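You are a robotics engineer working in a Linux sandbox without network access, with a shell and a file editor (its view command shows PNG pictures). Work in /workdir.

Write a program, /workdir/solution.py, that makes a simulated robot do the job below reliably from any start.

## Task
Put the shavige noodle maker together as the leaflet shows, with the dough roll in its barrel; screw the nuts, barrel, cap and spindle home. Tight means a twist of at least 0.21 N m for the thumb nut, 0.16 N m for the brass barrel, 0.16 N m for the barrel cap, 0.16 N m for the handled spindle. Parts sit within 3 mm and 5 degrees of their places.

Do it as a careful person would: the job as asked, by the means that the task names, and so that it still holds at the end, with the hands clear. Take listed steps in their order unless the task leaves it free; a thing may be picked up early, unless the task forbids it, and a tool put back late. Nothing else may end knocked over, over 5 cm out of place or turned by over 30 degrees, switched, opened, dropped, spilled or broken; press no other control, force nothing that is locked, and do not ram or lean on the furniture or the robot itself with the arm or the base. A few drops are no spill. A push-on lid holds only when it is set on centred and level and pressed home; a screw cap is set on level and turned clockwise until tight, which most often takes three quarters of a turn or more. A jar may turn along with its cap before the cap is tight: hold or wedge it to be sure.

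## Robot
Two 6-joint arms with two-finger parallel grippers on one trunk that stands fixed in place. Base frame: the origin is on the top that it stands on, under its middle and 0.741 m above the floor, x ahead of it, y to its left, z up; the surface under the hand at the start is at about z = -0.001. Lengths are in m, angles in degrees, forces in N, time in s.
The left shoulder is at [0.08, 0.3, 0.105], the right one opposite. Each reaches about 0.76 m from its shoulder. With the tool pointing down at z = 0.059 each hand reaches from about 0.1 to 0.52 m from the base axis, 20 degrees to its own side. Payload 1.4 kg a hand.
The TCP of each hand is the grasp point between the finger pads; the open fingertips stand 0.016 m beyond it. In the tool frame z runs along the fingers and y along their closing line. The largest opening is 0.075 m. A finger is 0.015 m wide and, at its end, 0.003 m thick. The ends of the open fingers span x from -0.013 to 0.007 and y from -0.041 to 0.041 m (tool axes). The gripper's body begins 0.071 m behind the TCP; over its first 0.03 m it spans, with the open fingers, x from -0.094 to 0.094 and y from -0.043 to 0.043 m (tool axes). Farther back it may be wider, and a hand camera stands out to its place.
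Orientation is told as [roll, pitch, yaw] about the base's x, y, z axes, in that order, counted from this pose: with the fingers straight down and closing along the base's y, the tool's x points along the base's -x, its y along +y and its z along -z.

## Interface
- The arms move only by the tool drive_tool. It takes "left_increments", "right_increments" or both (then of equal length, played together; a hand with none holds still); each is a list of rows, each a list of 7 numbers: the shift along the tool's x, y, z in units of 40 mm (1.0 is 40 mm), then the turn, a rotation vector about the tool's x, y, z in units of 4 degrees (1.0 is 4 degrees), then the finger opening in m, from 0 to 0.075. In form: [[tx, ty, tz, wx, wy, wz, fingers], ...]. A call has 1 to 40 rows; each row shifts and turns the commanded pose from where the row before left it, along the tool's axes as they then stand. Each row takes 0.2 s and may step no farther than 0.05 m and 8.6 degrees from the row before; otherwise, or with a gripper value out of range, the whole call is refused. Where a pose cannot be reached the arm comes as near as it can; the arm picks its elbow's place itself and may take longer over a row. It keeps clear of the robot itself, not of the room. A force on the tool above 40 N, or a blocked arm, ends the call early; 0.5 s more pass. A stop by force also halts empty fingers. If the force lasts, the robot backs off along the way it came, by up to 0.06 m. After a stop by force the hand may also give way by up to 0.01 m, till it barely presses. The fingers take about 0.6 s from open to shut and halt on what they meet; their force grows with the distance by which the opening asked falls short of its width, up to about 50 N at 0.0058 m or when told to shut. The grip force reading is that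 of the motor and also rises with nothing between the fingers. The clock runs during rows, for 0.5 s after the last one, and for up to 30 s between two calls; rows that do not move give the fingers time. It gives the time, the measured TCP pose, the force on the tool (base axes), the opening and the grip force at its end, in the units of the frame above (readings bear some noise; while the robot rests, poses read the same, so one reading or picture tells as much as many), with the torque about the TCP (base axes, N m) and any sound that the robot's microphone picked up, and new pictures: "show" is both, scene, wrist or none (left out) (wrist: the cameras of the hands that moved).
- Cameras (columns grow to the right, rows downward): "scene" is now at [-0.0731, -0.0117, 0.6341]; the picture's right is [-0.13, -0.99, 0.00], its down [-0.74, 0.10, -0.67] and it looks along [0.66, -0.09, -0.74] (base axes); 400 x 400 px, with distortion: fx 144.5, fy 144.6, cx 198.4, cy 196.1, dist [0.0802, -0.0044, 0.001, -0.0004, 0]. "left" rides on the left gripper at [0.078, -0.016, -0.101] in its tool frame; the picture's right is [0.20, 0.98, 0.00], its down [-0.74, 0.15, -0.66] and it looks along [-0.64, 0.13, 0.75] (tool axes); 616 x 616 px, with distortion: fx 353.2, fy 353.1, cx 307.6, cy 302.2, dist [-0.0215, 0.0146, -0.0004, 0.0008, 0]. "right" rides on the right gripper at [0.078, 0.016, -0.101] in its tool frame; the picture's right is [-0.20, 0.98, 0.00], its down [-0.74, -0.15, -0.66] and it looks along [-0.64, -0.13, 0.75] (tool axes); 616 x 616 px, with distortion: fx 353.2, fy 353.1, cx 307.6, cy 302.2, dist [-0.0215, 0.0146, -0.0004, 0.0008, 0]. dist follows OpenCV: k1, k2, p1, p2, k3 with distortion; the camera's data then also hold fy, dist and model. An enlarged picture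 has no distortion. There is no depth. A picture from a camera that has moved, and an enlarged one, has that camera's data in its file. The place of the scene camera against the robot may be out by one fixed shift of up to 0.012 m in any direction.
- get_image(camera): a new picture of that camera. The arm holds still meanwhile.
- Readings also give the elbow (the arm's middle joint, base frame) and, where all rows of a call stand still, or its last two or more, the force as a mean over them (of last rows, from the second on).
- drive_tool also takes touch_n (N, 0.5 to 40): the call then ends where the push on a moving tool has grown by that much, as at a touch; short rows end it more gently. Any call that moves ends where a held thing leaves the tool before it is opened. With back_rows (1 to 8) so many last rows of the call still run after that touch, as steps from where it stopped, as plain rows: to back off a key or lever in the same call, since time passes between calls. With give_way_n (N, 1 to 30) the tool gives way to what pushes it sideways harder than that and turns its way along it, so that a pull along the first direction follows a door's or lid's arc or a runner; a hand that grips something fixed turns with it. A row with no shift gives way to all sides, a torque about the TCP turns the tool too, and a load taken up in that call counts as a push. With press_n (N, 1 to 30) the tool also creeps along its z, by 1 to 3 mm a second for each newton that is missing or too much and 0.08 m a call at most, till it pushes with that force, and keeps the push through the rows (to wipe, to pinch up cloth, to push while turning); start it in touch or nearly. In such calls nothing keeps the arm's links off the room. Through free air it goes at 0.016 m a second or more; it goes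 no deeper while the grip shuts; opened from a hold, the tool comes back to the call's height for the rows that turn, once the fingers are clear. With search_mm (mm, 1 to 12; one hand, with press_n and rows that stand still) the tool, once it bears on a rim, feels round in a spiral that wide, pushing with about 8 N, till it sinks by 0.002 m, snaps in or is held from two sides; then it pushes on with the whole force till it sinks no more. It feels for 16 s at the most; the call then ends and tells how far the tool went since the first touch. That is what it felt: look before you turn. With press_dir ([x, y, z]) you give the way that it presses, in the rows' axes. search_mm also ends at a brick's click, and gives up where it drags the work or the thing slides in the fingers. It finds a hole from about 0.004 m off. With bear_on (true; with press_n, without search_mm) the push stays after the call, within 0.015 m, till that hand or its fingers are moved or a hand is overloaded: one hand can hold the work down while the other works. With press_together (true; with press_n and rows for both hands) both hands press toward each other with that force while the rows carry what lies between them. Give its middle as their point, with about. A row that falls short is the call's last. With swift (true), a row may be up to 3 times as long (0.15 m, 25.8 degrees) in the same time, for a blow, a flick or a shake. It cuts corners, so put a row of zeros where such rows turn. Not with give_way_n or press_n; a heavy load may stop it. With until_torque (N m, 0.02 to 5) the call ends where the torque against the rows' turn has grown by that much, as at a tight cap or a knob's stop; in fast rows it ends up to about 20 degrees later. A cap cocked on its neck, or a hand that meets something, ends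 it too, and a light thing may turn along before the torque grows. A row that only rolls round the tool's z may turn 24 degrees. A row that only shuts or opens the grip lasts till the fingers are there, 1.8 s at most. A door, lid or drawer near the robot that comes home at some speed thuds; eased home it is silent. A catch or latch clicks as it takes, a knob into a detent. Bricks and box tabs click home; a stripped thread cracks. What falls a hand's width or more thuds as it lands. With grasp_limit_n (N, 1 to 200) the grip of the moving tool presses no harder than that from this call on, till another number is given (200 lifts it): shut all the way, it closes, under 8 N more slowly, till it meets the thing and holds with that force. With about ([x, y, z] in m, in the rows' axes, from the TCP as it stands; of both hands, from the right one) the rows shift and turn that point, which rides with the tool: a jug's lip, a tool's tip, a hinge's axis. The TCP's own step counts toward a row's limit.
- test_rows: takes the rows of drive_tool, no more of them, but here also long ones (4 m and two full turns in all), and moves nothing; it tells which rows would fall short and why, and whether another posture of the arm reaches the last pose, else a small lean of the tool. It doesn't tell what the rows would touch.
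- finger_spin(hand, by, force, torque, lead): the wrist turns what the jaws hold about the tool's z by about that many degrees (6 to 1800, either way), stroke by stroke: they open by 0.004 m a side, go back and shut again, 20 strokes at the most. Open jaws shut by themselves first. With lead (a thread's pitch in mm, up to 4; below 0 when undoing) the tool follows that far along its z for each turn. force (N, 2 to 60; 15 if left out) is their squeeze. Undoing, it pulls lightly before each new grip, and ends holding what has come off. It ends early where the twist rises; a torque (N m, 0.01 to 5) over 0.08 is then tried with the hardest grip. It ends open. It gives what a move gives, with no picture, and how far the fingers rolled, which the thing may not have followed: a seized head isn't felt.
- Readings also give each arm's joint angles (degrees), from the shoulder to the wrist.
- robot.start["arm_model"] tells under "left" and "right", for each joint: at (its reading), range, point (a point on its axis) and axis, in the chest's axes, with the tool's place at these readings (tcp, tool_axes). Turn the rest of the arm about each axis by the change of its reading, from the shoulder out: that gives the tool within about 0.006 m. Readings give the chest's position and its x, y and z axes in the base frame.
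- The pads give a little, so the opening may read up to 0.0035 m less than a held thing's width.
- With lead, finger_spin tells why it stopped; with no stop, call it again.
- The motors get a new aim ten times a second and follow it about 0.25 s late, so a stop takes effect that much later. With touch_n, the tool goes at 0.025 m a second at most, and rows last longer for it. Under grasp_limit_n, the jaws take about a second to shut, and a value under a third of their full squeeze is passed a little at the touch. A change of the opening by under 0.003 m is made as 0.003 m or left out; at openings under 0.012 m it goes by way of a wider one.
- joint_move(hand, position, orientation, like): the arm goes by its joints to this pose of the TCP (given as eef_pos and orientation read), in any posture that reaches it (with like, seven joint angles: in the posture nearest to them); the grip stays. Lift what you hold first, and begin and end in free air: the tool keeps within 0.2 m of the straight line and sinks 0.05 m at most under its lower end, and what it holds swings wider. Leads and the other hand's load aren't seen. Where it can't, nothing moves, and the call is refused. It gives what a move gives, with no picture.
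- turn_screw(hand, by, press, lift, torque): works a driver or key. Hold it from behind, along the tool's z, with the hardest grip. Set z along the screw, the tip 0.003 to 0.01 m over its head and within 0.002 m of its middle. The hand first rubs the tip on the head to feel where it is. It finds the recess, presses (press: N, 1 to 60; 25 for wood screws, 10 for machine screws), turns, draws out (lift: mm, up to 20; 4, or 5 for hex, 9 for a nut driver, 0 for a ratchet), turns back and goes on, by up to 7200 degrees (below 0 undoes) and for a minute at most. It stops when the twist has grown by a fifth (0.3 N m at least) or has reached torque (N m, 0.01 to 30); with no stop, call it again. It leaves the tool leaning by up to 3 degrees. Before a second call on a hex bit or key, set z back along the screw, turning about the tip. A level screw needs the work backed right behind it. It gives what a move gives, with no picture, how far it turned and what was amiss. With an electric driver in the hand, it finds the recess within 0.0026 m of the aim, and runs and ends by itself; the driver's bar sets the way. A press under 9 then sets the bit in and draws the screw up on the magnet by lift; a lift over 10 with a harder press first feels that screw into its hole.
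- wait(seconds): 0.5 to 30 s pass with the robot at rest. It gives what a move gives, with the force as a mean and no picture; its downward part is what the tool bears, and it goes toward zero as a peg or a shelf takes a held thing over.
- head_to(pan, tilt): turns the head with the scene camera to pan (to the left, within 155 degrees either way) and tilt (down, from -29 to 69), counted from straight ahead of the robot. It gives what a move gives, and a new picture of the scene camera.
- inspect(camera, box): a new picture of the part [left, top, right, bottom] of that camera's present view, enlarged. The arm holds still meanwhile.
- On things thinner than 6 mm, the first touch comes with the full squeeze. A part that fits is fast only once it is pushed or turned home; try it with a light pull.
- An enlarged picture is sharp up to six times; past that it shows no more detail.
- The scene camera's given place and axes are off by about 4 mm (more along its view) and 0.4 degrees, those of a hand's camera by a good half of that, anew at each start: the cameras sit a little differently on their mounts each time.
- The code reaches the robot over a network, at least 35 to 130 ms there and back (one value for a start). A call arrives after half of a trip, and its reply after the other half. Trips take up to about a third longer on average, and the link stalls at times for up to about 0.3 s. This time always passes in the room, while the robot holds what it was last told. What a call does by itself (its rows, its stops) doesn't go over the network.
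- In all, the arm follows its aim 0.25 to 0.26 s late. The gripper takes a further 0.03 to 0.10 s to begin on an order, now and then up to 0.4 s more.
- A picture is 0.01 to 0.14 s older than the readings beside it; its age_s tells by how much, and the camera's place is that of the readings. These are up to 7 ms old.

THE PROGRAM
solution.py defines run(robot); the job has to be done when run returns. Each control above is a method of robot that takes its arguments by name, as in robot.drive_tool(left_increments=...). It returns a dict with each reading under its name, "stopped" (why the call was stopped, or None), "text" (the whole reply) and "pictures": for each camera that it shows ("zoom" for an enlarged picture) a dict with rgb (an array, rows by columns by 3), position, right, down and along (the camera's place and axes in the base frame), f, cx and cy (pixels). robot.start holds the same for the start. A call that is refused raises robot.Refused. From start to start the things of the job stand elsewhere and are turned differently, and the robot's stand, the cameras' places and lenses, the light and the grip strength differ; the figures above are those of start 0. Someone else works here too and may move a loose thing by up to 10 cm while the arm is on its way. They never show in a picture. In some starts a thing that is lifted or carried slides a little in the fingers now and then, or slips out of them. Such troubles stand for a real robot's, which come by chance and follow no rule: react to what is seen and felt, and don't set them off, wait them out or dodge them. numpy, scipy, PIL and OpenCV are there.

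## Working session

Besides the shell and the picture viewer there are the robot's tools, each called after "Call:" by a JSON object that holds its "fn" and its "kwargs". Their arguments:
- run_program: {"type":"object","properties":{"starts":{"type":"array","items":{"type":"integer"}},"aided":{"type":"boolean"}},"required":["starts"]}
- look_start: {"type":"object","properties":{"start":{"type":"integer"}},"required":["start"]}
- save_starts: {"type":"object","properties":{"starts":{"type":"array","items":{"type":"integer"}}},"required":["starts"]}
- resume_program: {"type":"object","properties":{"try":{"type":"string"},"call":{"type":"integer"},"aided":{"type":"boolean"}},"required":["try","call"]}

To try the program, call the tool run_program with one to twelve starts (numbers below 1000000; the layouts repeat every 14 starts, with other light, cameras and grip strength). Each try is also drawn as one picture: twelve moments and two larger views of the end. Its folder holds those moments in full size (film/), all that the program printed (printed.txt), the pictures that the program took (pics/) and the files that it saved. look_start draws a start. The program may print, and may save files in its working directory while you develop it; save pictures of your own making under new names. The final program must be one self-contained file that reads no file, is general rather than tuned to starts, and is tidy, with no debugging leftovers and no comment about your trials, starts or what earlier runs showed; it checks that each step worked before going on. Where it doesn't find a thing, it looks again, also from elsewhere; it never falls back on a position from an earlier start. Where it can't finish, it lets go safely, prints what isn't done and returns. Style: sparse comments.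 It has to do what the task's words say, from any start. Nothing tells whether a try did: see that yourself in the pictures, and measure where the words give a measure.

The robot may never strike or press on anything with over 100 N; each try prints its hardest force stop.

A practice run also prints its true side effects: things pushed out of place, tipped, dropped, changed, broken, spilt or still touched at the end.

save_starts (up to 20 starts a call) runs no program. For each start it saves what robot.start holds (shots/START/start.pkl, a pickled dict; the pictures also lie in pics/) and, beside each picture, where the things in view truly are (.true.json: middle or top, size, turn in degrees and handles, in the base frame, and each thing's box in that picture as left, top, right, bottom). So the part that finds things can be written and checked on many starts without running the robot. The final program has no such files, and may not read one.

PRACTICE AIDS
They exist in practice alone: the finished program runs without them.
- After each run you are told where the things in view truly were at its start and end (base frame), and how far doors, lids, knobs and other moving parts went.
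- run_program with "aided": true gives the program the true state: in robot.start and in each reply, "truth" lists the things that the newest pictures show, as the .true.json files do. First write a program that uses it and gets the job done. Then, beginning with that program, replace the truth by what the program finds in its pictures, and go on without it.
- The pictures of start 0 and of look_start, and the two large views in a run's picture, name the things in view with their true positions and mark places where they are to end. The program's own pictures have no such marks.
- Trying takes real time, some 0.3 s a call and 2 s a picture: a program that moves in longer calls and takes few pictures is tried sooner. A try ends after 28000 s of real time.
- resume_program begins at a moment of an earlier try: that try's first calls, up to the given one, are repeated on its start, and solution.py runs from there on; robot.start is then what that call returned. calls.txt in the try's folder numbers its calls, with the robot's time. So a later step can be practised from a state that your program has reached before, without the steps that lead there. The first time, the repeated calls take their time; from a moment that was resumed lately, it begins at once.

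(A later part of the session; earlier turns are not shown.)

```bash
cd /workdir && echo '{"lean":[-0.78,0.62],"ops":[["go",0,-8],["go",0,-12],["go",0,4],["go",3.5,4],["go",3.5,-2]]}' > exp.json && cat tools/pk.sh && sh tools/pk.sh 050_start52 && cat dev/g_arm.py
```

```text
grep -v "  target\|arrived\|sieve\|check\| miss" runs/$1/log.txt | sed "s/'name': //; s/'centre': //; s/'yaw': [-0-9.]*, //; s/steamed //; s/'foot_top_z': //" | tr -s ' ' | grep -v "released.*barrel\|above.*barrel" | cut -c1-140
33 46s found base 0.83 [ 321.45 -336.54 39.62] [0.01 0. 1. ]
33 46s base base score 0.83 seen 1.00 [-0.02 0. 0.02 -0. 0.01 -0.01]
33 46s reconcile [0. 0. 0. 0. 0. 0.] [ 324.26 -336.51 -5.96]
39 70s fingers 0.91 [-4.03 -0.29 0.26]
40 70s base base score 0.76 seen 1.00 [-13.85 6.63 -17.98 1.57 2.09 -1.94]
40 70s reconcile [0.13 0. 0.02 0.01 0.26 0.21] [ 326.16 -337.58 -8.15]
42 74s fingers 0.87 [-0.07 -0.01 0.12]
43 74s base base score 0.73 seen 1.00 [ 2.79 2.32 -2.57 0.68 0.04 0.01]
43 74s reconcile [0.13 0.22 0.02 0.04 0.29 0.07] [ 326.97 -338.2 -8.56]
45 80s fingers 0.87 [-0.1 -0.07 0.1 ]
46 80s base base score 0.70 seen 1.00 [-0.5 -0.92 2.83 -0.16 0.09 0.03]
46 80s reconcile [0.81 0.17 0.81 0.28 0.29 0.15] [ 326.64 -337.79 -8.85]
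48 84s fingers 0.88 [-0.04 -0.04 -0.01]
49 84s base base score 0.75 seen 1.00 [ 0.31 -0.02 -0.28 0.04 0.01 0.01]
49 84s reconcile [0.71 0.16 0.76 0.29 0.26 0.12] [ 326.64 -337.75 -8.9 ]
51 89s fingers 0.89 [ 0.01 -0.04 -0.1 ]
52 89s base base score 0.74 seen 1.00 [ 0. 0.23 0.68 -0.1 0.15 0.1 ]
52 89s reconcile [0.67 0.28 0.81 0.36 0.41 0.23] [ 326.61 -337.62 -8.71]
54 94s base base score 0.73 seen 1.00 [-1.05 1.07 -0.73 0.04 -0.12 -0.17]
54 94s reconcile [0.85 0.47 0.9 0.34 0.57 0.36] [ 326.49 -337.54 -8.21]
56 98s base base score 0.75 seen 1.00 [ 0.66 -0.09 -0.32 0.05 -0.06 0.1 ]
56 98s reconcile [0.92 0.42 0.85 0.38 0.55 0.39] [ 326.46 -337.58 -8.09]
58 102s base base score 0.77 seen 1.00 [ 1.51 0.55 0.67 -0.02 -0.13 0.13]
58 102s reconcile [1.34 0.63 0.98 0.33 0.55 0.41] [ 326.49 -337.65 -8.29]
58 102s left offsets [-0. -0.39 0.51 -3.3 1.17 2.22] mount [ 3.57 0.08 -0.92]
63 120s fingers 0.79 [-1.7 -1.7 0.59]
64 120s base base score 0.79 seen 0.96 [ 2.62 -7.76 1.64 -0.37 -1.96 -1.03]
64 120s reconcile [1.27 0.6 0.93 0.31 0.53 0.39] [ 324.52 -338.47 -8.33]
66 127s fingers 0.82 [-0.03 -0.01 0.02]
67 127s base base score 0.79 seen 1.00 [-0.17 1.34 2.22 0.07 0.01 0.16]
67 127s reconcile [1.21 0.58 0.89 0.31 0.51 0.38] [ 323.61 -338.15 -7.15]
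69 131s fingers 0.81 [0.07 0.02 0.14]
70 131s base base score 0.82 seen 0.94 [-2.92 0.88 -2.61 0.28 0.41 -0.1 ]
70 131s reconcile [1.16 0.55 0.85 0.29 0.5 0.37] [ 323.17 -338.92 -6.81]
72 140s fingers 0.88 [ 0.03 -0.07 0.02]
73 140s base base score 0.88 seen 1.00 [-0.55 -0.05 -0.22 0.14 0.11 -0.06]
73 140s reconcile [1.13 0.53 0.82 0.34 0.48 0.37] [ 323.11 -338.93 -6.89]
75 148s fingers 0.88 [ 0.11 -0.07 -0.11]
76 148s base base score 0.72 seen 0.99 [-0.33 -1.8 -0.14 -0.23 0.2 -0.18]
76 148s reconcile [1.1 0.81 0.81 0.31 0.55 0.41] [ 322.91 -339. -7.19]
78 153s base base score 0.74 seen 0.99 [-0.84 -0.27 -2.02 -0.17 0.49 0.1 ]
78 153s reconcile [1.11 0.79 1.18 0.34 0.82 0.42] [ 322.89 -339.15 -7.76]
80 159s base base score 0.82 seen 0.89 [-0.69 0.23 0.33 0.1 0.07 -0.1 ]
80 159s reconcile [1.13 0.79 1.14 0.38 0.8 0.42] [ 322.9 -339.18 -7.61]
82 164s base base score 0.78 seen 0.95 [ 0.61 0.2 0.97 -0.08 -0.17 0.23]
82 164s reconcile [1.17 0.72 1.22 0.37 0.8 0.52] [ 322.87 -339.13 -7.17]
82 164s right offsets [ 0. 0.1 0.65 2.18 1.35 -0.78] mount [ 1.76 1.35 -0.47]
82 164s found saucer 0.92 [ 443.75 -502.73 -3.93] [-0. 0.01 1. ]
82 164s found collar 0.8 [ 421.39 -152.79 1.94] [0. 0. 1.]
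82 164s found barrel 0.84 [ 324.06 -478.42 28.2 ] [-0. 0. 1.]
82 164s found cap 0.79 [ 292.6 -583.37 12.9 ] [-0. 0.01 1. ]
82 164s found holder 0.61 [ 439.47 -655.24 10.52] [ 0.01 -0.01 1. ]
82 164s found spindle 0.55 [ 451.66 -676.33 4.74] [ 0.08 -1. 0.02]
82 164s found leg 0.89 [243.91 -67.81 22.36] [ 0. -0.01 1. ]
82 164s found leg 0.89 [421.26 -21.82 22.42] [ 0.01 -0. 1. ]
82 164s found leg 0.86 [ 223.44 -192.76 22.03] [ 0. -0.01 1. ]
82 164s found piston 0.87 [ 160.64 -650.82 5.52] [-0. 0. 1.]
82 164s found cup 0.74 [ 59.42 -579.64 7.51] [-0.01 0.01 1. ]
82 164s found dough 0.87 [ 446.42 -313.57 10.2 ] [-0.01 0.01 1. ]
82 164s found nut 0.92 [252.59 -16.84 0.65] [-0. 0. 1.]
82 164s found nut 0.9 [ 156.13 -447.42 0.85] [-0. -0. 1.]
82 164s found nut 0.89 [ 169.14 -102.19 1.05] [-0.01 0. 1. ]
82 164s SAVE 0
82 164s STEP 0 cup
82 164s move cup goal 1 lean -0.0 62.0 cost 0.11 0.15 0.17 0.0
88 189s shut 61.0
91 195s held cup score 0.65 seen 0.97 [-0.42 0.35 -0.59 0.88 0.23 0.01]
93 196s held cup score 0.71 seen 0.97 [-0.71 -0.56 1.43 -1.1 0.08 -0.01]
93 196s align [-0.12 0.29 -5.48 0.87 0.05 0. ]
95 197s held cup score 0.74 seen 0.97 [-0.08 0.02 0.09 0.1 0.06 -0. ]
95 197s align [ 2.61 -0.26 1.32 0.56 -1.55 -0. ]
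97 198s held cup score 0.72 seen 0.97 [ 0.04 -0.08 -0.11 -0.14 -0.01 0. ]
97 198s align [ 1.42 -0.14 1.84 0.73 -1.32 0. ]
99 199s held cup score 0.71 seen 0.97 [ 0.06 0.06 -0.04 0.1 -0.12 -0. ]
99 199s align [ 0.32 0.38 -0.22 0.17 -0.62 0. ]
101 200s held cup score 0.69 seen 0.97 [ 0.28 -0.05 -0.04 -0.03 -0.62 0. ]
101 200s enter [-0.71 0.16 3.86 0.12 -0.82 0. ] [0.8 1.4 0.5]
102 201s lowered [-0.79 0.26 -0.59 0.16 0.21 0. ] [ 6.3 -1.1 0.7]
105 204s gauge cup score 0.71 seen 1.00 [ 0.72 -0.22 0.47 -0.16 -2.05 0. ]
105 204s off seat cup [ 0.72 -0.2 0.47] 2.05
105 204s SAVE 1
105 204s STEP 1 leg
105 204s move leg goal 1 lean 7.5 24.0 cost 0.12 0.05 0.36 0.0
110 213s shut 23.0
113 216s held leg score 0.81 seen 0.81 [ 0.99 -0.2 1.42 0.07 -0.4 -0. ]
115 217s held leg score 0.80 seen 0.81 [-0.01 0.02 0.19 -0. -0.14 0. ]
115 217s align [ 1.72 0.75 -5.93 -0.08 -0.03 -0. ]
117 218s held leg score 0.80 seen 0.82 [ 0.02 -0.03 -0.12 -0.02 0.08 0. ]
117 218s align [-1.55 0.27 0.2 -0.07 -0.78 -0. ]
119 219s held leg score 0.81 seen 0.81 [ 0.05 -0.01 -0.06 -0.01 0.05 0. ]
119 219s align [-0.97 -0.48 0.36 -0.17 -0.83 -0. ]
121 220s held leg score 0.81 seen 0.81 [-0.02 0.03 0.01 0.03 -0.01 -0. ]
121 220s align [ 0.89 -0.07 -0.74 -0.19 -0.48 -0. ]
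123 221s held leg score 0.79 seen 0.81 [-0.04 -0.02 0.1 -0.02 -0.07 0. ]
123 221s align [ 0.94 0.27 -0.65 -0.11 -0.45 -0. ]
125 222s held leg score 0.77 seen 0.81 [ 0. 0. -0.04 -0.01 0.05 0. ]
125 222s align [ 0.95 0.35 0.5 -0.09 -0.8 -0. ]
127 223s held leg score 0.77 seen 0.81 [ 0.03 0.01 -0.05 -0. 0.02 0. ]
127 223s align [-0.51 0.3 0.6 -0.18 -0.52 -0. ]
129 224s held leg score 0.79 seen 0.82 [-0.09 -0.03 0.08 -0.01 0.01 0. ]
129 224s enter [ 0.4 -0.03 5.91 0. -2.81 -0. ] [-1.2 0.8 0.6]
130 227s lowered [-0.24 -0.01 0.16 -0.2 0.1 0. ] [-1. 0.3 2.7]
133 229s gauge leg score 0.79 seen 0.90 [ 0.52 0.19 0.4 0.01 -0.02 -0. ]
133 229s off seat leg [0.54 0.11 0.4 ] 0.03
133 229s SAVE 2
133 229s STEP 2 leg
133 229s move leg goal 1 lean 7.5 24.0 cost 0.18 0.05 0.34 0.0
140 240s shut 23.1
143 245s held leg score 0.74 seen 0.80 [-0.52 0.14 0.51 0.62 0.18 -0.01]
145 247s held leg score 0.73 seen 0.81 [ 0.01 -0.02 -0.03 -0.06 0.01 0. ]
145 247s align [ 1.07 0.27 -3.33 -0.12 -0.32 0. ]
147 248s held leg score 0.78 seen 0.81 [ 0.04 -0.03 -0. 0.01 -0.02 -0. ]
147 248s align [-0.57 0.38 -0.34 -0.35 -0.64 -0. ]
149 249s held leg score 0.75 seen 0.81 [-0.03 -0.01 -0.05 -0.02 0.06 0. ]
149 249s enter [-0.24 0.3 5.01 -1.11 -2.58 -0. ] [-0.5 0.4 0.3]
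150 251s lowered [-0.19 0.93 -1.45 0.07 0.18 0. ] [ 1.9 -0.4 2.3]
153 254s gauge leg score 0.76 seen 0.67 [ 0.95 -1.09 -0.97 -0.24 0.21 -0. ]
153 254s off seat leg [ 1.28 -0.66 -0.97] 0.32
153 254s SAVE 3
153 254s STEP 3 leg
153 254s move leg goal 1 lean 15.0 24.0 cost 0.88 0.05 0.44 0.0
161 265s shut 23.0
164 270s held leg score 0.73 seen 0.78 [-0.34 -0.25 -0.24 0.29 0.5 -0. ]
166 271s held leg score 0.72 seen 0.79 [-0.02 -0.03 0.08 -0.04 -0.06 -0. ]
166 271s align [ 0.33 0.88 -4.82 -0.12 -0.41 -0. ]
168 272s held leg score 0.74 seen 0.78 [-0.02 0.07 0.09 0.03 -0.08 -0. ]
168 272s align [ 0.27 -0.05 -3.38 -0.55 -0.52 -0. ]
170 273s held leg score 0.75 seen 0.79 [ 0.07 -0.08 -0.17 0. 0.16 0. ]
170 273s align [ 0.42 -0.1 2.12 -0.61 -1.64 -0. ]
172 274s held leg score 0.73 seen 0.79 [-0.03 -0. 0.11 -0.04 -0.13 -0. ]
172 274s align [ 0.61 -0.1 1.77 -0.59 -1.54 -0. ]
174 275s held leg score 0.74 seen 0.80 [-0.04 0.05 -0.01 0.03 0.07 0. ]
174 275s align [-0.08 0.07 -1.88 -0.67 -0.68 0. ]
176 276s held leg score 0.73 seen 0.79 [ 0.23 -0.13 0.05 -0.23 -0.34 0.01]
176 276s enter [ 0.06 0.02 4.38 -0.54 -2.09 0. ] [-3.4 1.2 -2.9]
177 278s lowered [ 0.06 -0.17 -0.1 -0.16 -0.15 -0. ] [-0.1 0.3 1.6]
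180 281s gauge leg score 0.74 seen 0.69 [ 0.89 -1.06 -1.45 -0.31 0.29 0. ]
180 281s off seat leg [ 1.09 -0.86 -1.45] 0.43
180 281s SAVE 4
180 281s STEP 4 collar
180 281s move collar goal 1 lean 7.5 49.0 cost 0.47 0.35 0.23 0.0
186 291s shut 49.5
189 296s held collar score 0.64 seen 0.85 [-1.37 0.93 1.03 0.61 -0.32 -0.13]
191 298s held collar score 0.65 seen 0.85 [ 0. -0.02 -0. -0.01 0.02 -0.01]
191 298s align [-1.3 0.2 -4.94 -0.33 0.24 -0.19]
193 299s held collar score 0.63 seen 0.85 [ 0.01 -0.01 -0.02 -0.02 -0.01 -0. ]
193 299s align [ 0.48 -0.25 0.57 -0.38 -0.65 -0.38]
195 300s held collar score 0.62 seen 0.85 [-0.01 -0.03 -0.02 0.04 0.01 0.01]
195 300s enter [-0.3 0.2 5.17 -0.77 -2.22 -0.43] [-3.5 0.9 -4.2]
196 301s lowered [-1.12 0.06 -1.16 0.06 0.38 0.2 ] [ 4.7 -1. -0.1]
199 303s gauge collar score 0.70 seen 0.86 [ 0.4 0.46 0.71 0.13 -0.32 -0.11]
199 303s off seat collar [-0.61 0.1 0.71] 0.35
199 303s SAVE 5
199 303s STEP 5 nut
199 303s move nut goal 1 lean 7.5 27.0 cost 0.26 0.21 0.16 0.0
206 319s shut 26.2
209 324s held nut score 0.70 seen 0.85 [ 0.32 -0.23 0.26 -0.08 -0.01 0. ]
211 325s held nut score 0.71 seen 0.84 [ 0.26 -0.17 -0.22 -0.05 -0.29 -0. ]
211 325s align [ 1.83 1. -0.92 -0.08 -0.02 0. ]
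213 326s held nut score 0.70 seen 0.85 [ 0.17 -0.08 -0.09 -0.05 -0.26 -0. ]
213 326s align [-1.47 0.3 -1.14 0.02 0.61 -0. ]
215 327s held nut score 0.68 seen 0.85 [-0.27 0.09 0.17 -0.02 0.34 0. ]
215 327s align [ 1.37 -0.33 1.15 -0.37 -0.71 0. ]
217 328s held nut score 0.67 seen 0.85 [ 0.13 -0.03 -0.08 0.02 -0.14 -0. ]
217 328s align [ 0.1 0.05 -0.08 -0.03 0.23 0. ]
219 329s held nut score 0.67 seen 0.85 [-0.01 -0.07 -0.08 -0.05 0.15 0. ]
219 329s enter [ 0.12 0.76 4.03 -0.75 -1.72 -0. ] [-4.7 2.6 -2.2]
220 330s lowered [ 0.24 -0.03 -0.93 -0.16 0.07 0. ] [ 3.7 -1.4 0.7]
223 333s gauge nut score 0.76 seen 1.00 [-0.62 0.28 0.84 0.24 0.42 0. ]
223 333s off seat nut [-0.68 0.03 8.34] 0.48
223 333s height 7.5
223 333s wind nut right 0.0 -142.8 97.2
229 345s stroke 1920.14 26.9 [ 0.05 -0.1 11.9 ] [-0.1 -2.6 0.6] [0.04 0. 0.15]
233 357s stroke 1680.26 26.2 [-1.52 -0.06 11.68] [ 1.9 -3.9 -1. ] [ 0. -0.27 0.09]
237 368s stroke 1440.46 26.9 [-1.03 -0. 11.66] [-1. -1.5 1.3] [ 0.03 -0.11 0.15]
241 380s stroke 1201.16 26.9 [-0.71 -0.39 11.79] [ 0.9 -2.8 0.5] [-0.05 0.08 0.1 ]
245 392s stroke 961.45 26.2 [-0.61 -0.08 12.29] [ 2.9 -3.8 3. ] [0.07 0.13 0.11]
249 403s stroke 721.85 26.9 [ 0.17 0.49 11.51] [ 5.7 -2.6 0.1] [-0.08 0.14 0.09]
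253 414s stroke 481.96 26.2 [-1.43 -0.86 11.24] [ 2.9 -4.8 3.4] [0.02 0.17 0.06]
257 425s stroke 242.37 26.9 [-0.35 -0.51 11.17] [ 6. -5. 1.8] [0.19 0.16 0.1 ]
261 435s stroke 45.43 27.0 [ 0.13 -2.27 11.17] [ 3.5 -1.7 0.7] [-0.13 -0.16 0.1 ]
266 447s strain nut 0.48 33.77
266 447s stroke -18.0 25.8 [ 1.88 0.28 10.95] [ 3.4 -0.9 0.7] [0.19 0.1 0.48]
269 449s gauge nut score 0.83 seen 0.99 [ 0.08 -0.5 0.85 -0.32 0.16 0. ]
269 449s height 0.8
269 449s SAVE 6
269 449s STEP 6 nut
269 449s move nut goal 1 lean 7.5 27.0 cost 0.31 0.21 0.3 0.0
278 466s shut 26.4
281 471s held nut score 0.74 seen 0.86 [-0.35 -0.1 -0.21 0.27 0.58 0. ]
283 472s held nut score 0.69 seen 0.86 [ 0.15 -0.05 -0.06 0.04 -0.12 0. ]
283 472s align [ 1.4 0.34 -2.98 0.18 0.43 -0. ]
285 473s held nut score 0.71 seen 0.86 [ 0.08 -0.01 -0.13 0.01 -0.07 0. ]
285 473s align [-0.26 0.49 1.53 -0.17 -0.71 0. ]
287 474s held nut score 0.73 seen 0.87 [-0.11 0.03 0.08 0.08 0.12 -0. ]
287 474s align [ 1.09 -0.78 0.71 -0.09 0.02 0. ]
289 475s held nut score 0.71 seen 0.87 [ 0.2 -0.13 -0.26 -0.27 0.02 0. ]
289 475s align [-1.19 0.62 1.59 0.05 -0.64 0. ]
291 476s held nut score 0.72 seen 0.87 [-0.22 0.14 0.34 0.18 -0.15 0. ]
291 476s align [ 1.26 -0.67 -2.05 0.03 0.64 0. ]
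293 477s held nut score 0.70 seen 0.86 [ 0.16 -0.01 -0.2 0.03 0.05 -0. ]
293 477s align [-1.26 0.87 -1.03 -0.08 -0.09 0. ]
295 478s held nut score 0.71 seen 0.87 [-0.03 -0.07 0.06 -0.08 -0.09 -0. ]
295 478s align [-0.81 0.16 -0.12 -0.07 -0.07 0. ]
297 479s held nut score 0.71 seen 0.87 [-0.11 0.01 0.09 0.03 0.42 -0. ]
297 479s enter [-0.26 -0.59 3.13 -0.22 -1.59 0. ] [-1.7 0.5 1.8]
298 480s lowered [ 0.09 -0.28 -1.07 -0.01 0.01 0. ] [ 5.3 -0.5 3. ]
301 482s gauge nut score 0.78 seen 1.00 [-0.06 0.34 0.37 0.55 -0.25 0. ]
301 482s off seat nut [-0.13 0.32 7.87] 0.6
301 482s height 7.5
301 482s wind nut right 0.0 -127.23 112.77
307 495s stroke 1921.02 27.0 [ 0.45 0.94 10.61] [ 3.1 -1.8 3. ] [ 0.04 -0.04 0.05]
311 507s stroke 1681.64 26.2 [-0.55 0.37 10.38] [ 6.9 -2.5 3.3] [0.02 0.36 0.12]
315 519s stroke 1442.27 26.9 [-0.71 -0.1 10.43] [ 6.6 -2.3 1.4] [-0.12 0. 0.07]
319 529s stroke 1202.91 26.9 [-0.62 -0.25 10.77] [ 6.2 -3.3 1.8] [0.13 0.02 0.14]
323 541s stroke 963.54 26.0 [-1.17 -0.57 10.09] [ 7.7 -3.8 2.4] [0.16 0.3 0.15]
327 552s stroke 724.35 26.9 [-0.44 0.12 10.38] [ 0.8 -2.8 0.8] [0.04 0. 0.11]
331 564s stroke 484.78 26.9 [-0.39 0.35 10.28] [ 3.7 -2.1 1.8] [0.02 0.23 0.05]
335 575s stroke 245.31 26.2 [-1. -0. 10.25] [ 4.7 -2.2 2.6] [-0.2 -0.03 0.08]
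339 586s stroke 45.16 27.0 [ 0.47 -1.95 9.36] [ 5.1 -2.1 1.9] [0.09 0.21 0.08]
351 601s strain nut 0.21 69.27
354 606s strain nut 0.47 43.88
354 606s stroke -23.73 25.8 [1.2 1.71 9.05] [-2.7 1.7 0.3] [0.03 0.11 0.47]
357 608s gauge nut score 0.74 seen 0.99 [ 0.06 -0.25 -0.12 -0.06 1.1 0. ]
357 608s height -0.08
357 608s SAVE 7
357 608s STEP 7 nut
357 608s move nut goal 1 lean 7.5 27.0 cost 0.48 0.21 0.15 0.0
363 619s shut 26.4
366 623s held nut score 0.71 seen 0.85 [ 1.46 -0.13 0.94 -0.17 -0.39 0. ]
368 624s held nut score 0.76 seen 0.86 [-0.08 0.12 0.1 0.27 -0.03 -0. ]
368 624s align [ 1.17 -0.85 -5.31 -0.29 -0.04 -0. ]
370 626s held nut score 0.75 seen 0.86 [-0.08 -0.01 0.09 -0.04 0. 0. ]
370 626s align [-1.42 0.02 1.05 -0.03 -1.05 0. ]
372 627s held nut score 0.77 seen 0.87 [ 0.12 -0. -0.13 -0.03 -0.03 0. ]
372 627s align [ 1.36 -0.04 1.12 0.18 -0.52 -0. ]
374 628s held nut score 0.78 seen 0.86 [ 0.14 -0.03 -0.11 -0.05 -0.1 0. ]
374 628s align [-0.18 0.1 -0.27 0.02 -0.11 0. ]
376 629s held nut score 0.74 seen 0.86 [-0.25 0.05 0.21 0.1 0.21 -0.01]
376 629s enter [ 0.28 -0.22 4.75 0.23 -2.66 -0. ] [-3. -0.8 -2.2]
377 630s lowered [-0. -0.52 -0.84 -0.12 0.34 0. ] [6. 1.3 2.8]
380 633s gauge nut score 0.79 seen 1.00 [-0.3 0.11 0.43 -0.13 0.01 -0. ]
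380 633s off seat nut [-0.28 0.15 7.93] 0.13
380 633s height 7.5
380 633s wind nut right 0.0 -115.48 129.52
386 646s stroke 1915.32 26.2 [-0.55 -0.26 11.22] [ 3.9 -3. 1.4] [ 0.13 -0.03 0.1 ]
390 658s stroke 1670.89 26.2 [-0.69 -0.1 11.24] [ 4.5 -1.8 0.5] [-0.07 0. 0.11]
394 671s stroke 1426.36 26.5 [-1.38 -0.25 11.07] [ 3.5 -2.3 0.9] [-0.1 -0.21 0.1 ]
398 682s stroke 1181.94 27.0 [-0.38 -0.14 12.23] [ 5.4 -2.7 2. ] [-0.03 -0.01 0.12]
< truncated lines 251-363 >
...score 0.78 seen 1.00 [ 1.29 -0.43 1.15 -0.16 -0.38 0.5 ]
654 1112s identify spindle 11.99 [ 408.59 -648.58 31.14] 0.82 [12. 12. -2. -1.]
654 1112s move spindle goal 1 lean 37.5 20.0 cost 2.44 0.08 1.59 0.0
659 1126s shut 18.9
665 1141s held spindle score 0.59 seen 0.85 [ 0.71 -0.71 0.43 -0.34 0.17 0.18]
666 1141s side cap score 0.73 seen 1.00 [-1.23 -0.36 -0.7 -0.05 0.22 0. ]
666 1141s cross spindle score 0.63 seen 0.92 [-1.8 0.13 0.62 0.03 0.31 0.28]
666 1141s grip [ 0.24 -0.26 -1.5 0.15 0.53 -0.69]
668 1143s held spindle score 0.60 seen 0.85 [ 1.68 -0.38 -0.59 0.29 -0.26 -0.37]
669 1143s side cap score 0.74 seen 0.99 [-1.35 -1.34 -0.83 -0.05 0.21 0. ]
669 1143s cross spindle score 0.60 seen 0.92 [-1.1 0.09 0.4 -0.01 -0.06 0.24]
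669 1143s grip [ 0.33 -0.77 -1.33 0.81 0.59 -1.02]
669 1143s align [-0.37 1.84 -4.35 0.86 0.04 0. ]
671 1144s held spindle score 0.60 seen 0.85 [ 1.5 0.1 -0.42 1. -0.26 -0.32]
672 1144s side cap score 0.73 seen 0.96 [-1.63 -0.73 1.27 -0.09 -0.04 0. ]
672 1144s cross spindle score 0.59 seen 0.92 [-1.03 0.09 -1.23 0.03 0.49 0.31]
672 1144s grip [ 0.92 -0.39 0.3 0.18 0.82 -0.54]
672 1144s align [ 0.89 -0.58 3.08 -0.88 -1.41 -0. ]
674 1146s held spindle score 0.61 seen 0.85 [ 0.99 -0.28 1.25 0.25 -0.53 -0.25]
675 1146s side cap score 0.73 seen 1.00 [-1.39 -0.11 -0.65 -0.01 0.23 0. ]
675 1146s cross spindle score 0.60 seen 0.92 [-1.42 0.12 0.37 0.02 0.22 0.26]
675 1146s grip [ 0.29 -0.49 -1.26 0.17 0.53 -0.54]
675 1146s align [ 0.34 0.41 1.92 -0.64 -1.16 -0. ]
677 1147s held spindle score 0.63 seen 0.85 [ 1.4 0.17 -0.32 0.43 -0.2 -0.24]
678 1147s side cap score 0.74 seen 0.99 [-1.72 -0.92 -0.84 -0.02 0.22 0. ]
678 1147s cross spindle score 0.59 seen 0.92 [-0.93 0.05 0.3 -0.01 -0.13 0.17]
678 1147s grip [ 0.56 -0.71 -1.44 0.83 1.1 -0.96]
678 1147s align [ 0.7 0.25 -0.92 0.9 -0.82 0. ]
680 1148s held spindle score 0.63 seen 0.85 [ 1.69 0.15 -0.34 0.96 -0.75 -0.08]
681 1148s side cap score 0.74 seen 1.00 [-1.39 -0.46 -0.47 -0.01 0.18 0. ]
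681 1148s cross spindle score 0.59 seen 0.92 [-1.35 0.07 0.38 0.01 0.23 -0.04]
681 1148s grip [ 0.26 -0.52 -1.26 0.35 0.54 -0.46]
681 1148s align [-0.77 -0.63 1.99 -0.2 -0.99 -0. ]
683 1150s held spindle score 0.68 seen 0.85 [ 1.37 -0.14 -0.43 0.26 -0.22 -0.08]
684 1150s side cap score 0.74 seen 1.00 [-1.37 -0.77 -0.5 -0.03 0.15 0. ]
684 1150s cross spindle score 0.57 seen 0.92 [-1.5 0.07 0.48 0.01 0.28 0.08]
684 1150s grip [ 0.3 -0.33 -1.37 0.34 0.61 -0.45]
684 1150s align [-0.67 0.34 1.28 0.26 -0.86 -0. ]
686 1151s held spindle score 0.60 seen 0.84 [ 0.46 0.04 -0.51 0.5 0.58 -0.43]
687 1151s side cap score 0.75 seen 0.95 [-1.4 -0.86 -0.18 -0.02 0.14 0. ]
687 1151s cross spindle score 0.58 seen 0.87 [-1. 0.04 0.38 -0. -0.16 0.11]
687 1151s grip [ 1.24 -0.39 -1.89 0.64 1.6 -0.31]
687 1151s enter [ 0.39 0.35 2.9 0.13 -2.75 -0. ] [-2.5 0.3 -1.1]
688 1153s lowered [-0.25 0.27 -2.05 0.25 0.58 0. ] [2.1 0.3 2.7]
696 1167s gauge spindle score 0.73 seen 1.00 [ 1.32 -0.81 -1.22 -0.07 -0.49 -28.01]
696 1167s off seat spindle [-0.99 1.18 14.78] 0.46
696 1167s height 15.67
700 1174s crank 0.0 -2.68 [ 0.2 -0.1 -0.2]
701 1175s crank 1.41 -1.03 [ 3.2 -2.5 2.6]
702 1176s crank 23.31 7.07 [-0.2 -3.6 0.6]
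703 1177s crank 53.5 6.88 [-3. -2.7 -2.8]
704 1178s crank 84.55 5.82 [-0.7 -1.2 0.7]
705 1180s crank 113.96 6.41 [-5.5 -0.9 -4.8]
706 1181s crank 145.08 5.3 [-2.9 2.7 -2.6]
707 1182s crank 174.76 5.62 [-3.5 2.3 -1.7]
708 1183s crank 200.95 9.43 [-1.9 2.6 -0.8]
709 1185s crank 233.42 6.96 [5.2 0.2 7.9]
710 1186s crank 263.27 7.11 [3.3 1. 1.6]
711 1187s crank 292.65 7.73 [5. 0.1 5.5]
712 1188s crank 322.24 8.14 [ 1.8 -2.8 2.9]
713 1189s crank 355.14 5.24 [ 1.8 -2.1 2.9]
714 1191s crank 383.57 6.81 [ 1.6 -2.7 3.5]
715 1192s crank 415.02 5.36 [-3.3 -2.9 -4.8]
716 1193s crank 443.41 6.97 [-3.6 -1.8 -1.6]
717 1194s crank 474.54 5.84 [-3.3 1. -2.6]
718 1196s crank 505.4 4.97 [-3. 1.5 -2.4]
719 1197s crank 535.95 4.43 [0.8 1.3 1.2]
720 1198s crank 563.11 7.27 [4. 1. 3.7]
721 1199s crank 594.19 6.18 [3.5 1.5 3.4]
722 1200s crank 623.17 7.21 [3.7 0.8 3.4]
723 1202s crank 652.55 7.82 [5.2 0.3 4.7]
724 1203s crank 680.14 10.24 [ 2.7 -2.3 3.1]
725 1204s crank 712.26 8.11 [ 0.9 -3.3 3.3]
726 1205s crank 741.6 8.77 [ 0.5 -3.4 0.7]
727 1206s crank 777.67 2.7 [-2.9 -2.8 -4.2]
728 1208s crank 806.65 3.73 [-2.6 -2.2 -1.7]
729 1209s crank 835.15 5.23 [-2.8 2.6 0.4]
730 1210s crank 865.71 4.67 [-4.5 2.3 -2.8]
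731 1211s crank 895.31 5.06 [-3.8 2.8 -4.1]
732 1212s crank 921.99 8.38 [0.7 1.9 1.1]
733 1214s crank 953.33 7.04 [3.1 1.2 4.2]
734 1215s crank 985.36 5.01 [2.5 1.3 0.8]
735 1216s crank 1012.87 7.51 [ 4.1 -0.1 3.4]
736 1217s crank 1042.28 8.09 [ 3.2 -3.8 5.2]
737 1218s crank 1075.19 5.18 [ 3. -2.6 5.2]
738 1220s crank 1102.86 7.52 [-1.1 -3.5 0.3]
739 1221s crank 1134.46 5.92 [-4. -1.1 -0.9]
740 1222s crank 1165.56 4.82 [-0.4 -1.8 1.1]
741 1224s crank 1194.0 6.38 [-4.6 1.1 -3.5]
742 1225s crank 1225.18 5.2 [-4.4 1.9 -3.4]
743 1226s crank 1254.88 5.49 [-4.3 3.2 -2.5]
744 1227s crank 1266.34 6.53 [-0.9 1.5 -0.2]
745 1228s crank 1278.58 6.79 [-0.5 2.9 2.2]
746 1229s crank 1290.95 6.93 [ 5.2 -0.7 5.3]
747 1230s crank 1303.08 7.3 [3.4 0.5 4. ]
748 1231s crank 1318.93 3.94 [4. 1.6 2.8]
749 1232s crank 1332.22 3.16 [ 5. -0.3 4.6]
750 1234s crank 1344.19 3.69 [6.2 0.5 5.8]
751 1234s crank 1355.39 4.98 [3.3 0.6 3.2]
752 1236s crank 1365.82 7.05 [ 6.2 -0.1 6.9]
753 1237s crank 1376.85 8.52 [ 3.6 -0.5 2.9]
754 1238s crank 1390.11 7.76 [ 2.6 -2.3 2.9]
755 1239s crank 1401.6 8.77 [ 2.4 -2.5 0.1]
758 1241s gauge spindle score 0.68 seen 0.96 [ 0.59 0.83 -1.03 -0.1 -0.82 -2.19]
758 1241s height -0.94
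758 1241s wrench right 25.0 -53.51 36.49 21.44 -10.05
768 1256s strain spindle 0.76 -19.57
768 1256s wrenched True -19.57 19.0
771 1258s gauge spindle score 0.71 seen 0.96 [ 0.63 -0.35 0.11 0.01 -0.13 18.69]
771 1258s height -1.11
772 1258s SAVE 14
from f_body import *

WEIGHTS = {"collar": 4.3, "barrel": 3.1, "cap": 2.4, "spindle": 1.2, "nut": 0.9}


def camera_pose(picture):
    return frame(picture["position"], rot(rotvec(np.array([picture[k] for k in ("right", "down", "along")]).T)))


def line(start, end, count=6):
    return np.array([nudged(start, s * gap(start, end)) for s in np.linspace(0, 1, count + 1)[1:]])


class Arm:
    """One arm. Angles and poses are true ones: the readings plus the offsets that the cameras found."""

    FRICTION = np.array([0.24, 0.55, 0.45, 0.55, 0.45, 0.36]) * DEG
    PLAY = np.array([0.14, 0.035, 0.025, 0.035, 0.03, 0.05]) * DEG
    SOFTNESS = np.array([0.72, 0.72, 0.72, 5.2, 5.2, 5.2]) * DEG
    JITTER = 0.18 * DEG

    def __init__(self, robot, side):
        start = robot.start
        self.robot, self.side, self.lens = robot, side, start["pictures"][side]
        self.chain = Chain(start["arm_model"][side], start["chest position"])
        self.offsets, self.links, self.load, self.ready = np.zeros(6), None, None, True
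        self.read(start)
        self.mount = self.given_mount = inv(self.chain.forward(self.motors)) @ camera_pose(self.lens)
        self.hull = Hull(self.chain, self.mount[:3, 3])
        self.opening, self.gape, self.aim, self.adrift = min(self.width, OPEN), 0.0, self.motors, True
        self.friction, self.bias = self.FRICTION, np.zeros(6)

    @property
    def q(self):
        return self.links + self.offsets + self.sag

    @property
    def tool(self):
        return self.chain.forward(self.q)

    def within(self, q):
        return np.clip(q, *(self.chain.limits + np.array([2, -2]) * DEG).T + self.offsets)

    def span(self, q):
        """How far to the side the fingers or the camera reach."""
        tools = self.chain.forward(q)
        return abs(np.array([tools, tools @ self.mount])[..., 1, 3]).max(0)

    def bearing(self, q):
        """How far the command has to lie off the motors to carry the load."""
        weight = WEIGHTS.get(self.load.kind, 0.4) if self.load else 0
        return self.bias - weight * self.SOFTNESS * self.chain.levers(q, self.chain.home[:3, 3])

    def note(self, reading):
        coarse, fine = np.array(self.angles)[Chain.USED] * DEG, self.chain.inverse(self.chain.stand @ reading)
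        self.motors = fine if (abs(fine - coarse) < DEG).all() else coarse
        self.links = np.clip(self.motors if self.links is None else self.links,
                             self.motors - self.PLAY, self.motors + self.PLAY)
        self.sag = self.chain.droop(self.links)

    def read(self, reply):
        axes = Rotation.from_euler("xyz", reply[self.side + "_orientation"], degrees=True).as_matrix() @ DOWN
        self.width, self.angles = reply[self.side + "_width"], reply[self.side + "_joint angles"]
        self.note(frame(reply[self.side + "_eef_pos"], axes))
        self.force = np.array(reply[self.side + "_contact_force"])
        self.torque = np.array(reply[self.side + "_ft_torque"])

    def regain_aim(self):
        """A stop, or the other arm's joint move, shifts the commanded pose; a joint move on the spot sets it anew."""
        pose = inv(self.chain.stand) @ self.chain.forward(self.motors)
        angles = Rotation.from_matrix(pose[:3, :3] @ DOWN).as_euler("xyz", degrees=True)
        try:
            reply = self.robot.joint_move(hand=self.side, position=pose[:3, 3].tolist(), orientation=angles.tolist(),
                                          like=list(self.angles))
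        except self.robot.Refused:
            return
        self.aim, self.adrift = self.motors, bool(reply["stopped"])
        self.read(reply)

    def send(self, aims, **options):
        """Command these motor angles, one for each row; tells whether a rise in torque ended the move."""
        poses = self.chain.forward(np.vstack([self.aim, aims]))
        steps = inv(poses[:-1]) @ poses[1:]
        rows = np.c_[steps[:, :3, 3] / 0.04, rotvec(steps[:, :3, :3]) / (4 * DEG), np.full(len(aims), self.opening)]
        short = False
        for first in range(0, len(rows), 40):
            reply = self.robot.drive_tool(**{self.side + "_increments": rows[first:first + 40].tolist()}, **options)
            self.read(reply)
            if reply["stopped"]:
                self.aim, self.adrift = self.motors, True
                if "torque grew" in reply["stopped"]:
                    return True
                if "left the tool" in reply["stopped"]:
                    self.unload()
                raise Trouble(reply["stopped"])
            short |= "out of reach" in reply["text"]
            self.adrift |= short
            if "would meet" in reply["text"]:
                self.aim = self.motors
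                raise Trouble("the %s arm comes too near the robot" % self.side)
        self.aim = self.motors if short else aims[-1]
        return False

    def follow(self, path, pace=1.0, free=True, **options):
        """Go through the joint angles of path, leading each joint by its friction."""
        path = np.vstack([self.q, path])
        if self.chain.margin(path[1:] - self.offsets).min() < 0:
            raise Trouble("a pose is out of reach")
        dense = np.vstack([path[:1]] + [np.linspace(a, b, 9)[1:] for a, b in zip(path, path[1:])])
        poses = self.chain.forward(dense)
        steps = inv(poses[:-1]) @ poses[1:]
        effort = np.maximum(norm(steps[:, :3, 3], axis=1) / 0.036, norm(rotvec(steps[:, :3, :3]), axis=1) / (7 * DEG))
        done = np.r_[0, np.cumsum(effort + 1e-9)] / pace
        count = int(done[-1] + 0.8 * min(done[-1], 1.25)) + 1
        shares = np.minimum(1, 0.5 + np.minimum(np.arange(count), np.arange(count)[::-1]))
        marks = np.r_[0, np.cumsum(shares)] / shares.sum() * done[-1]
        way = np.array([np.interp(marks, done, column) for column in dense.T]).T
        way -= self.offsets + self.chain.droop(way)
        lead, aims = np.zeros(6), []
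        for before, after, bearing in zip(way, way[1:], self.bearing(way[1:])):
            lead = np.clip(lead + (after - before) / (0.25 * DEG), -1, 1)
            aim = after + bearing + lead * (self.friction + self.PLAY)
            aims += self.rows_to(aims[-1] if aims else self.aim, aim, 3 if "swift" in options else 1)
        stopped = self.send(aims, **options)
        lag = gap(self.chain.forward(self.motors), self.chain.forward(self.aim))
        if free and (norm(lag[:3]) > 0.035 or norm(lag[3:]) > 7 * DEG):
            self.aim, self.adrift = self.motors, True
            raise Trouble("the %s arm did not get where it was sent" % self.side)
        if free and pace < 0.6:
            self.learn(lead)
        return stopped

    def rows_to(self, start, end, stride=1):
        twist = gap(self.chain.forward(start), self.chain.forward(end)) / stride
        return list(np.linspace(start, end, int(max(norm(twist[:3]) / 0.048, norm(twist[3:]) / (8.4 * DEG))) + 2)[1:])

    def learn(self, lead):
        """Keep track of how far friction and a load hold the joints off their command."""
        surprise = (abs(lead) == 1) * (self.aim - self.motors - self.bearing(self.q) - lead * self.friction)
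        self.friction = np.clip(self.friction + 0.08 * lead * surprise, 0.5 * self.FRICTION, 1.6 * self.FRICTION)
        if self.load:
            self.bias = self.bias + 0.2 * surprise

    def straight(self, pose, pace=1.0, free=True, **options):
        return self.follow(self.chain.inverse(line(self.tool, pose)), pace, free, **options)

    def nudge(self, pose, twist, tolerance, free=True):
        """Move a pose that rides with the tool by a small twist, with as few joints as that takes."""
        ride = inv(self.tool) @ pose
        effect = np.array([gap(pose, T @ ride) for T in self.chain.forward(self.q + 1e-6 * np.eye(6))]).T
        effect, wanted = effect / 1e-6 / tolerance[:, None], twist / tolerance
        used = effect * (np.arange(1, 64)[:, None, None] >> np.arange(6) & 1)
        squares = np.swapaxes(used, 1, 2) @ used
        moves = np.linalg.solve(squares + np.eye(6) / (10 * DEG) ** 2, (wanted @ used)[..., None])
        cost = (((used @ moves)[..., 0] - wanted) ** 2).sum(1) + np.einsum("nii", squares) * (0.6 * self.JITTER) ** 2
        move = moves[cost.argmin(), :, 0]
        way, still = np.sign(move), self.motors + self.bearing(self.q)
        strain = np.clip(way * (self.aim - still), 0.85 * self.friction, (5 if free else 1.6) * self.friction)
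        slack = way * self.PLAY - abs(way) * (self.motors - self.links)
        self.send(self.rows_to(self.aim, still + move + slack + way * strain))
        if free:
            self.learn(way)

    def open(self, width):
        self.opening, self.gape = min(width, OPEN), 0.0
        self.send([self.aim])

    def shut(self, force):
        self.opening, self.gape = 0.0, max(self.opening, self.gape)
        self.send([self.aim], grasp_limit_n=force)

    def unload(self):
        part, self.load, self.bias = self.load, None, np.zeros(6)
        if part:
            part.pose, part.solids = self.tool @ part.grip, SHAPES[part.kind]
```

Call:
{"fn": "resume_program", "kwargs": {"try": "050_start52", "call": 521, "aided": true}}

```text
start 52: the program ran to its end; ended at 927 s after 36 calls; force stops 0; side effects: none; picture: runs/051_start52/film.png
truly, at the start (base frame, m): steel catch cup middle [0.058, -0.578, 0.009], turned -86.0 degrees; teak leg middle [0.243, -0.066, 0.024], turned 138.0 degrees; teak leg middle [0.42, -0.02, 0.024], turned -164.0 degrees; teak leg middle [0.222, -0.191, 0.024], turned 34.0 degrees; three-armed collar middle [0.424, -0.134, 0.004], turned -13.0 degrees; noodle sieve middle [0.211, -0.526, 0.0], turned 36.0 degrees; steamed dough roll middle [0.446, -0.312, 0.012], turned -173.0 degrees; teak piston middle [0.16, -0.649, 0.007], turned -163.0 degrees; thumb nut middle [0.251, -0.015, 0.002], turned 111.0 degrees; thumb nut middle [0.168, -0.1, 0.002], turned -85.0 degrees; thumb nut middle [0.155, -0.446, 0.002], turned -122.0 degrees; brass barrel middle [0.321, -0.475, 0.031], turned 100.0 degrees; barrel cap middle [0.291, -0.581, 0.014], turned 82.0 degrees; handled spindle middle [0.405, -0.646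, 0.032], turned -2.0 degrees; chilli powder cup middle [0.411, 0.215, 0.014], turned 88.0 degrees; round spice tin middle [0.341, 0.372, 0.027], turned -92.0 degrees
truly, at the end (base frame, m): steel catch cup middle [0.322, -0.338, 0.021], turned 5.0 degrees; teak leg middle [0.288, -0.394, 0.036], turned 65.0 degrees; teak leg middle [0.388, -0.34, 0.036], turned 138.0 degrees; teak leg middle [0.291, -0.279, 0.036], turned 32.0 degrees; three-armed collar middle [0.339, -0.338, 0.076], turned -92.0 degrees; teak piston middle [0.321, -0.337, 0.142], turned -106.0 degrees; thumb nut middle [0.291, -0.279, 0.082], turned 34.0 degrees; thumb nut middle [0.287, -0.394, 0.082], turned -180.0 degrees; thumb nut middle [0.388, -0.339, 0.082], turned -62.0 degrees; brass barrel middle [0.322, -0.337, 0.111], turned 119.0 degrees; barrel cap middle [0.291, -0.581, 0.014], turned 82.0 degrees; handled spindle middle [0.405, -0.646, 0.032], turned -2.0 degrees
real 65 cpu 6 486868
```

```bash
cd /workdir && grep "PEEK\| at \|off seat\|TROUBLE" runs/051_start52/log.txt | tr -s ' ' | cut -c1-140
```

```text
538 912s PEEK lowered dough [ 2. -2. 0.] t0 y141.0 piston [ 1. -1. 30.] t0 y-106.0 [ 3.4 -0.8 4.5]
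539 913s at [ 0.92 -0.14 -4.47 0.06 -0.54 0. ]
540 913s PEEK ['go', 0, -8] dough [ 2. -2. -1.] t0 y141.0 piston [ 2. -1. 27.] t0 y-106.0 [ 0.7 -0.1 6.3]
541 914s at [ 0.83 -0.39 -6.11 -0.12 -0.8 0. ]
542 914s PEEK ['go', 0, -12] dough [ 2. -2. -2.] t0 y141.0 piston [ 2. -1. 26.] t0 y-106.0 [-0.2 -0.4 6.7]
543 915s at [-0.71 0.14 1.66 0.04 0.08 -0. ]
544 915s PEEK ['go', 0, 4] dough [ 2. -2. 0.] t0 y141.0 piston [ 0. 0. 33.] t1 y-106.0 [-1.8 1. -3.9]
545 916s at [-1. 0.63 6.11 -0.38 -0.58 0. ]
546 916s PEEK ['go', 3.5, 4] dough [ 2. -2. 1.] t0 y141.0 piston [-1. 0. 37.] t1 y-106.0 [ 4.5 -1.2 2.9]
547 917s at [-0.44 1.46 0.16 -0.15 -0.61 0. ]
548 917s PEEK ['go', 3.5, -2] dough [ 2. -2. 1.] t0 y141.0 piston [ 0. 1. 31.] t0 y-106.0 [ 2.3 -0.6 3.9]
549 917s PEEK held dough [ 2. -2. 1.] t0 y141.0 piston [ 0. 1. 31.] t0 y-106.0 [ 2.3 -0.6 3.9]
552 920s PEEK released dough [ 2. -2. 1.] t1 y141.0 piston [-1. 0. 31.] t1 y-106.0 [-4.2 0.2 -5.8]
553 920s off seat piston [-1.3 0.36 0.07] 0.9
554 920s PEEK end dough [ 2. -2. 1.] t1 y141.0 piston [-1. 0. 31.] t1 y-106.0 [-4.2 0.2 -5.8]
```

```bash
cd /workdir && echo '{"lean":[-0.78,0.62],"ops":[["go",0,-10],["go",5,-10],["twist",5,-10,25],["twist",5,-10,-50],["twist",5,-10,25],["go",3.5,-2]]}' > exp.json && cat > tools/pk.sh <<'E'
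grep "PEEK\| at \|off seat [dp]\|TROUBLE\|tamp" runs/$1/log.txt | tr -s ' ' | cut -c1-140
E
```

```text
(no output)
```

Call:
{"fn": "resume_program", "kwargs": {"try": "050_start52", "call": 521, "aided": true}}

```text
start 52: the program ran to its end; ended at 934 s after 40 calls; force stops 0; side effects: none; picture: runs/052_start52/film.png
truly, at the start (base frame, m): steel catch cup middle [0.058, -0.578, 0.009], turned -86.0 degrees; teak leg middle [0.243, -0.066, 0.024], turned 138.0 degrees; teak leg middle [0.42, -0.02, 0.024], turned -164.0 degrees; teak leg middle [0.222, -0.191, 0.024], turned 34.0 degrees; three-armed collar middle [0.424, -0.134, 0.004], turned -13.0 degrees; noodle sieve middle [0.211, -0.526, 0.0], turned 36.0 degrees; steamed dough roll middle [0.446, -0.312, 0.012], turned -173.0 degrees; teak piston middle [0.16, -0.649, 0.007], turned -163.0 degrees; thumb nut middle [0.251, -0.015, 0.002], turned 111.0 degrees; thumb nut middle [0.168, -0.1, 0.002], turned -85.0 degrees; thumb nut middle [0.155, -0.446, 0.002], turned -122.0 degrees; brass barrel middle [0.321, -0.475, 0.031], turned 100.0 degrees; barrel cap middle [0.291, -0.581, 0.014], turned 82.0 degrees; handled spindle middle [0.405, -0.646, 0.032], turned -2.0 degrees; chilli powder cup middle [0.411, 0.215, 0.014], turned 88.0 degrees; round spice tin middle [0.341, 0.372, 0.027], turned -92.0 degrees
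truly, at the end (base frame, m): steel catch cup middle [0.322, -0.338, 0.021], turned 5.0 degrees; teak leg middle [0.288, -0.394, 0.036], turned 65.0 degrees; teak leg middle [0.388, -0.34, 0.036], turned 138.0 degrees; teak leg middle [0.291, -0.279, 0.036], turned 32.0 degrees; three-armed collar middle [0.339, -0.338, 0.076], turned -92.0 degrees; teak piston middle [0.322, -0.336, 0.142], turned -108.0 degrees; thumb nut middle [0.291, -0.279, 0.082], turned 34.0 degrees; thumb nut middle [0.287, -0.394, 0.082], turned -180.0 degrees; thumb nut middle [0.388, -0.339, 0.082], turned -62.0 degrees; brass barrel middle [0.322, -0.337, 0.111], turned 119.0 degrees; barrel cap middle [0.291, -0.581, 0.014], turned 82.0 degrees; handled spindle middle [0.405, -0.646, 0.032], turned -2.0 degrees
real 101 cpu 6 487080
```

```bash
cd /workdir && sh tools/pk.sh 052_start52
```

```text
542 914s PEEK lowered dough [ 2. -2. 0.] t0 y141.0 piston [ 1. -1. 30.] t0 y-106.0 [ 1.8 -0.8 4.5]
543 915s at [ 0.84 0.37 -5.96 -0.02 -0.66 -0. ]
544 915s PEEK ['go', 0, -10] dough [ 2. -2. -2.] t0 y141.0 piston [ 2. 0. 26.] t0 y-107.0 [ 0.4 -0.1 7.6]
545 916s at [-0.73 1.1 -3.48 -0.5 -1.48 -0. ]
546 916s PEEK ['go', 5, -10] dough [ 2. -2. -1.] t1 y141.0 piston [ 0. 0. 29.] t1 y-107.0 [ 2. -2.6 4.9]
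547 918s at [ 0.97 0.84 -4.78 -0.6 -1.58 -0. ]
548 918s PEEK ['twist', 5, -10, 25] dough [ 2. -2. -1.] t1 y142.0 piston [ 1. 0. 28.] t1 y-83.0 [-3.1 1.2 0.3]
549 922s at [ 0.41 0.29 -4.04 -1.06 -1.29 0. ]
550 922s PEEK ['twist', 5, -10, -50] dough [ 2. -2. -1.] t0 y140.0 piston [ 1. 0. 28.] t0 y-132.0 [-1.6 -2.1 1.1]
551 925s at [ 0.8 1.02 -4.23 -0.55 -1.79 -0. ]
552 925s PEEK ['twist', 5, -10, 25] dough [ 2. -2. -1.] t1 y140.0 piston [ 1. 0. 28.] t1 y-108.0 [2.7 1.4 5.7]
553 926s at [-0.23 1.22 -1.59 -0.35 -0.6 0. ]
554 926s PEEK ['go', 3.5, -2] dough [ 2. -2. 0.] t0 y140.0 piston [ 0. 1. 31.] t0 y-108.0 [-2.9 0.3 -2.2]
555 926s PEEK held dough [ 2. -2. 0.] t0 y140.0 piston [ 0. 1. 31.] t0 y-108.0 [-2.9 0.3 -2.2]
558 929s PEEK released dough [ 2. -2. 1.] t0 y140.0 piston [ 0. 1. 31.] t0 y-108.0 [-3.7 0.1 -4.2]
559 929s off seat piston [-0.56 1.03 0.04] 0.36
560 929s PEEK end piston [ 0. 1. 31.] t0 y-108.0 [-3.7 0.1 -4.2]
```

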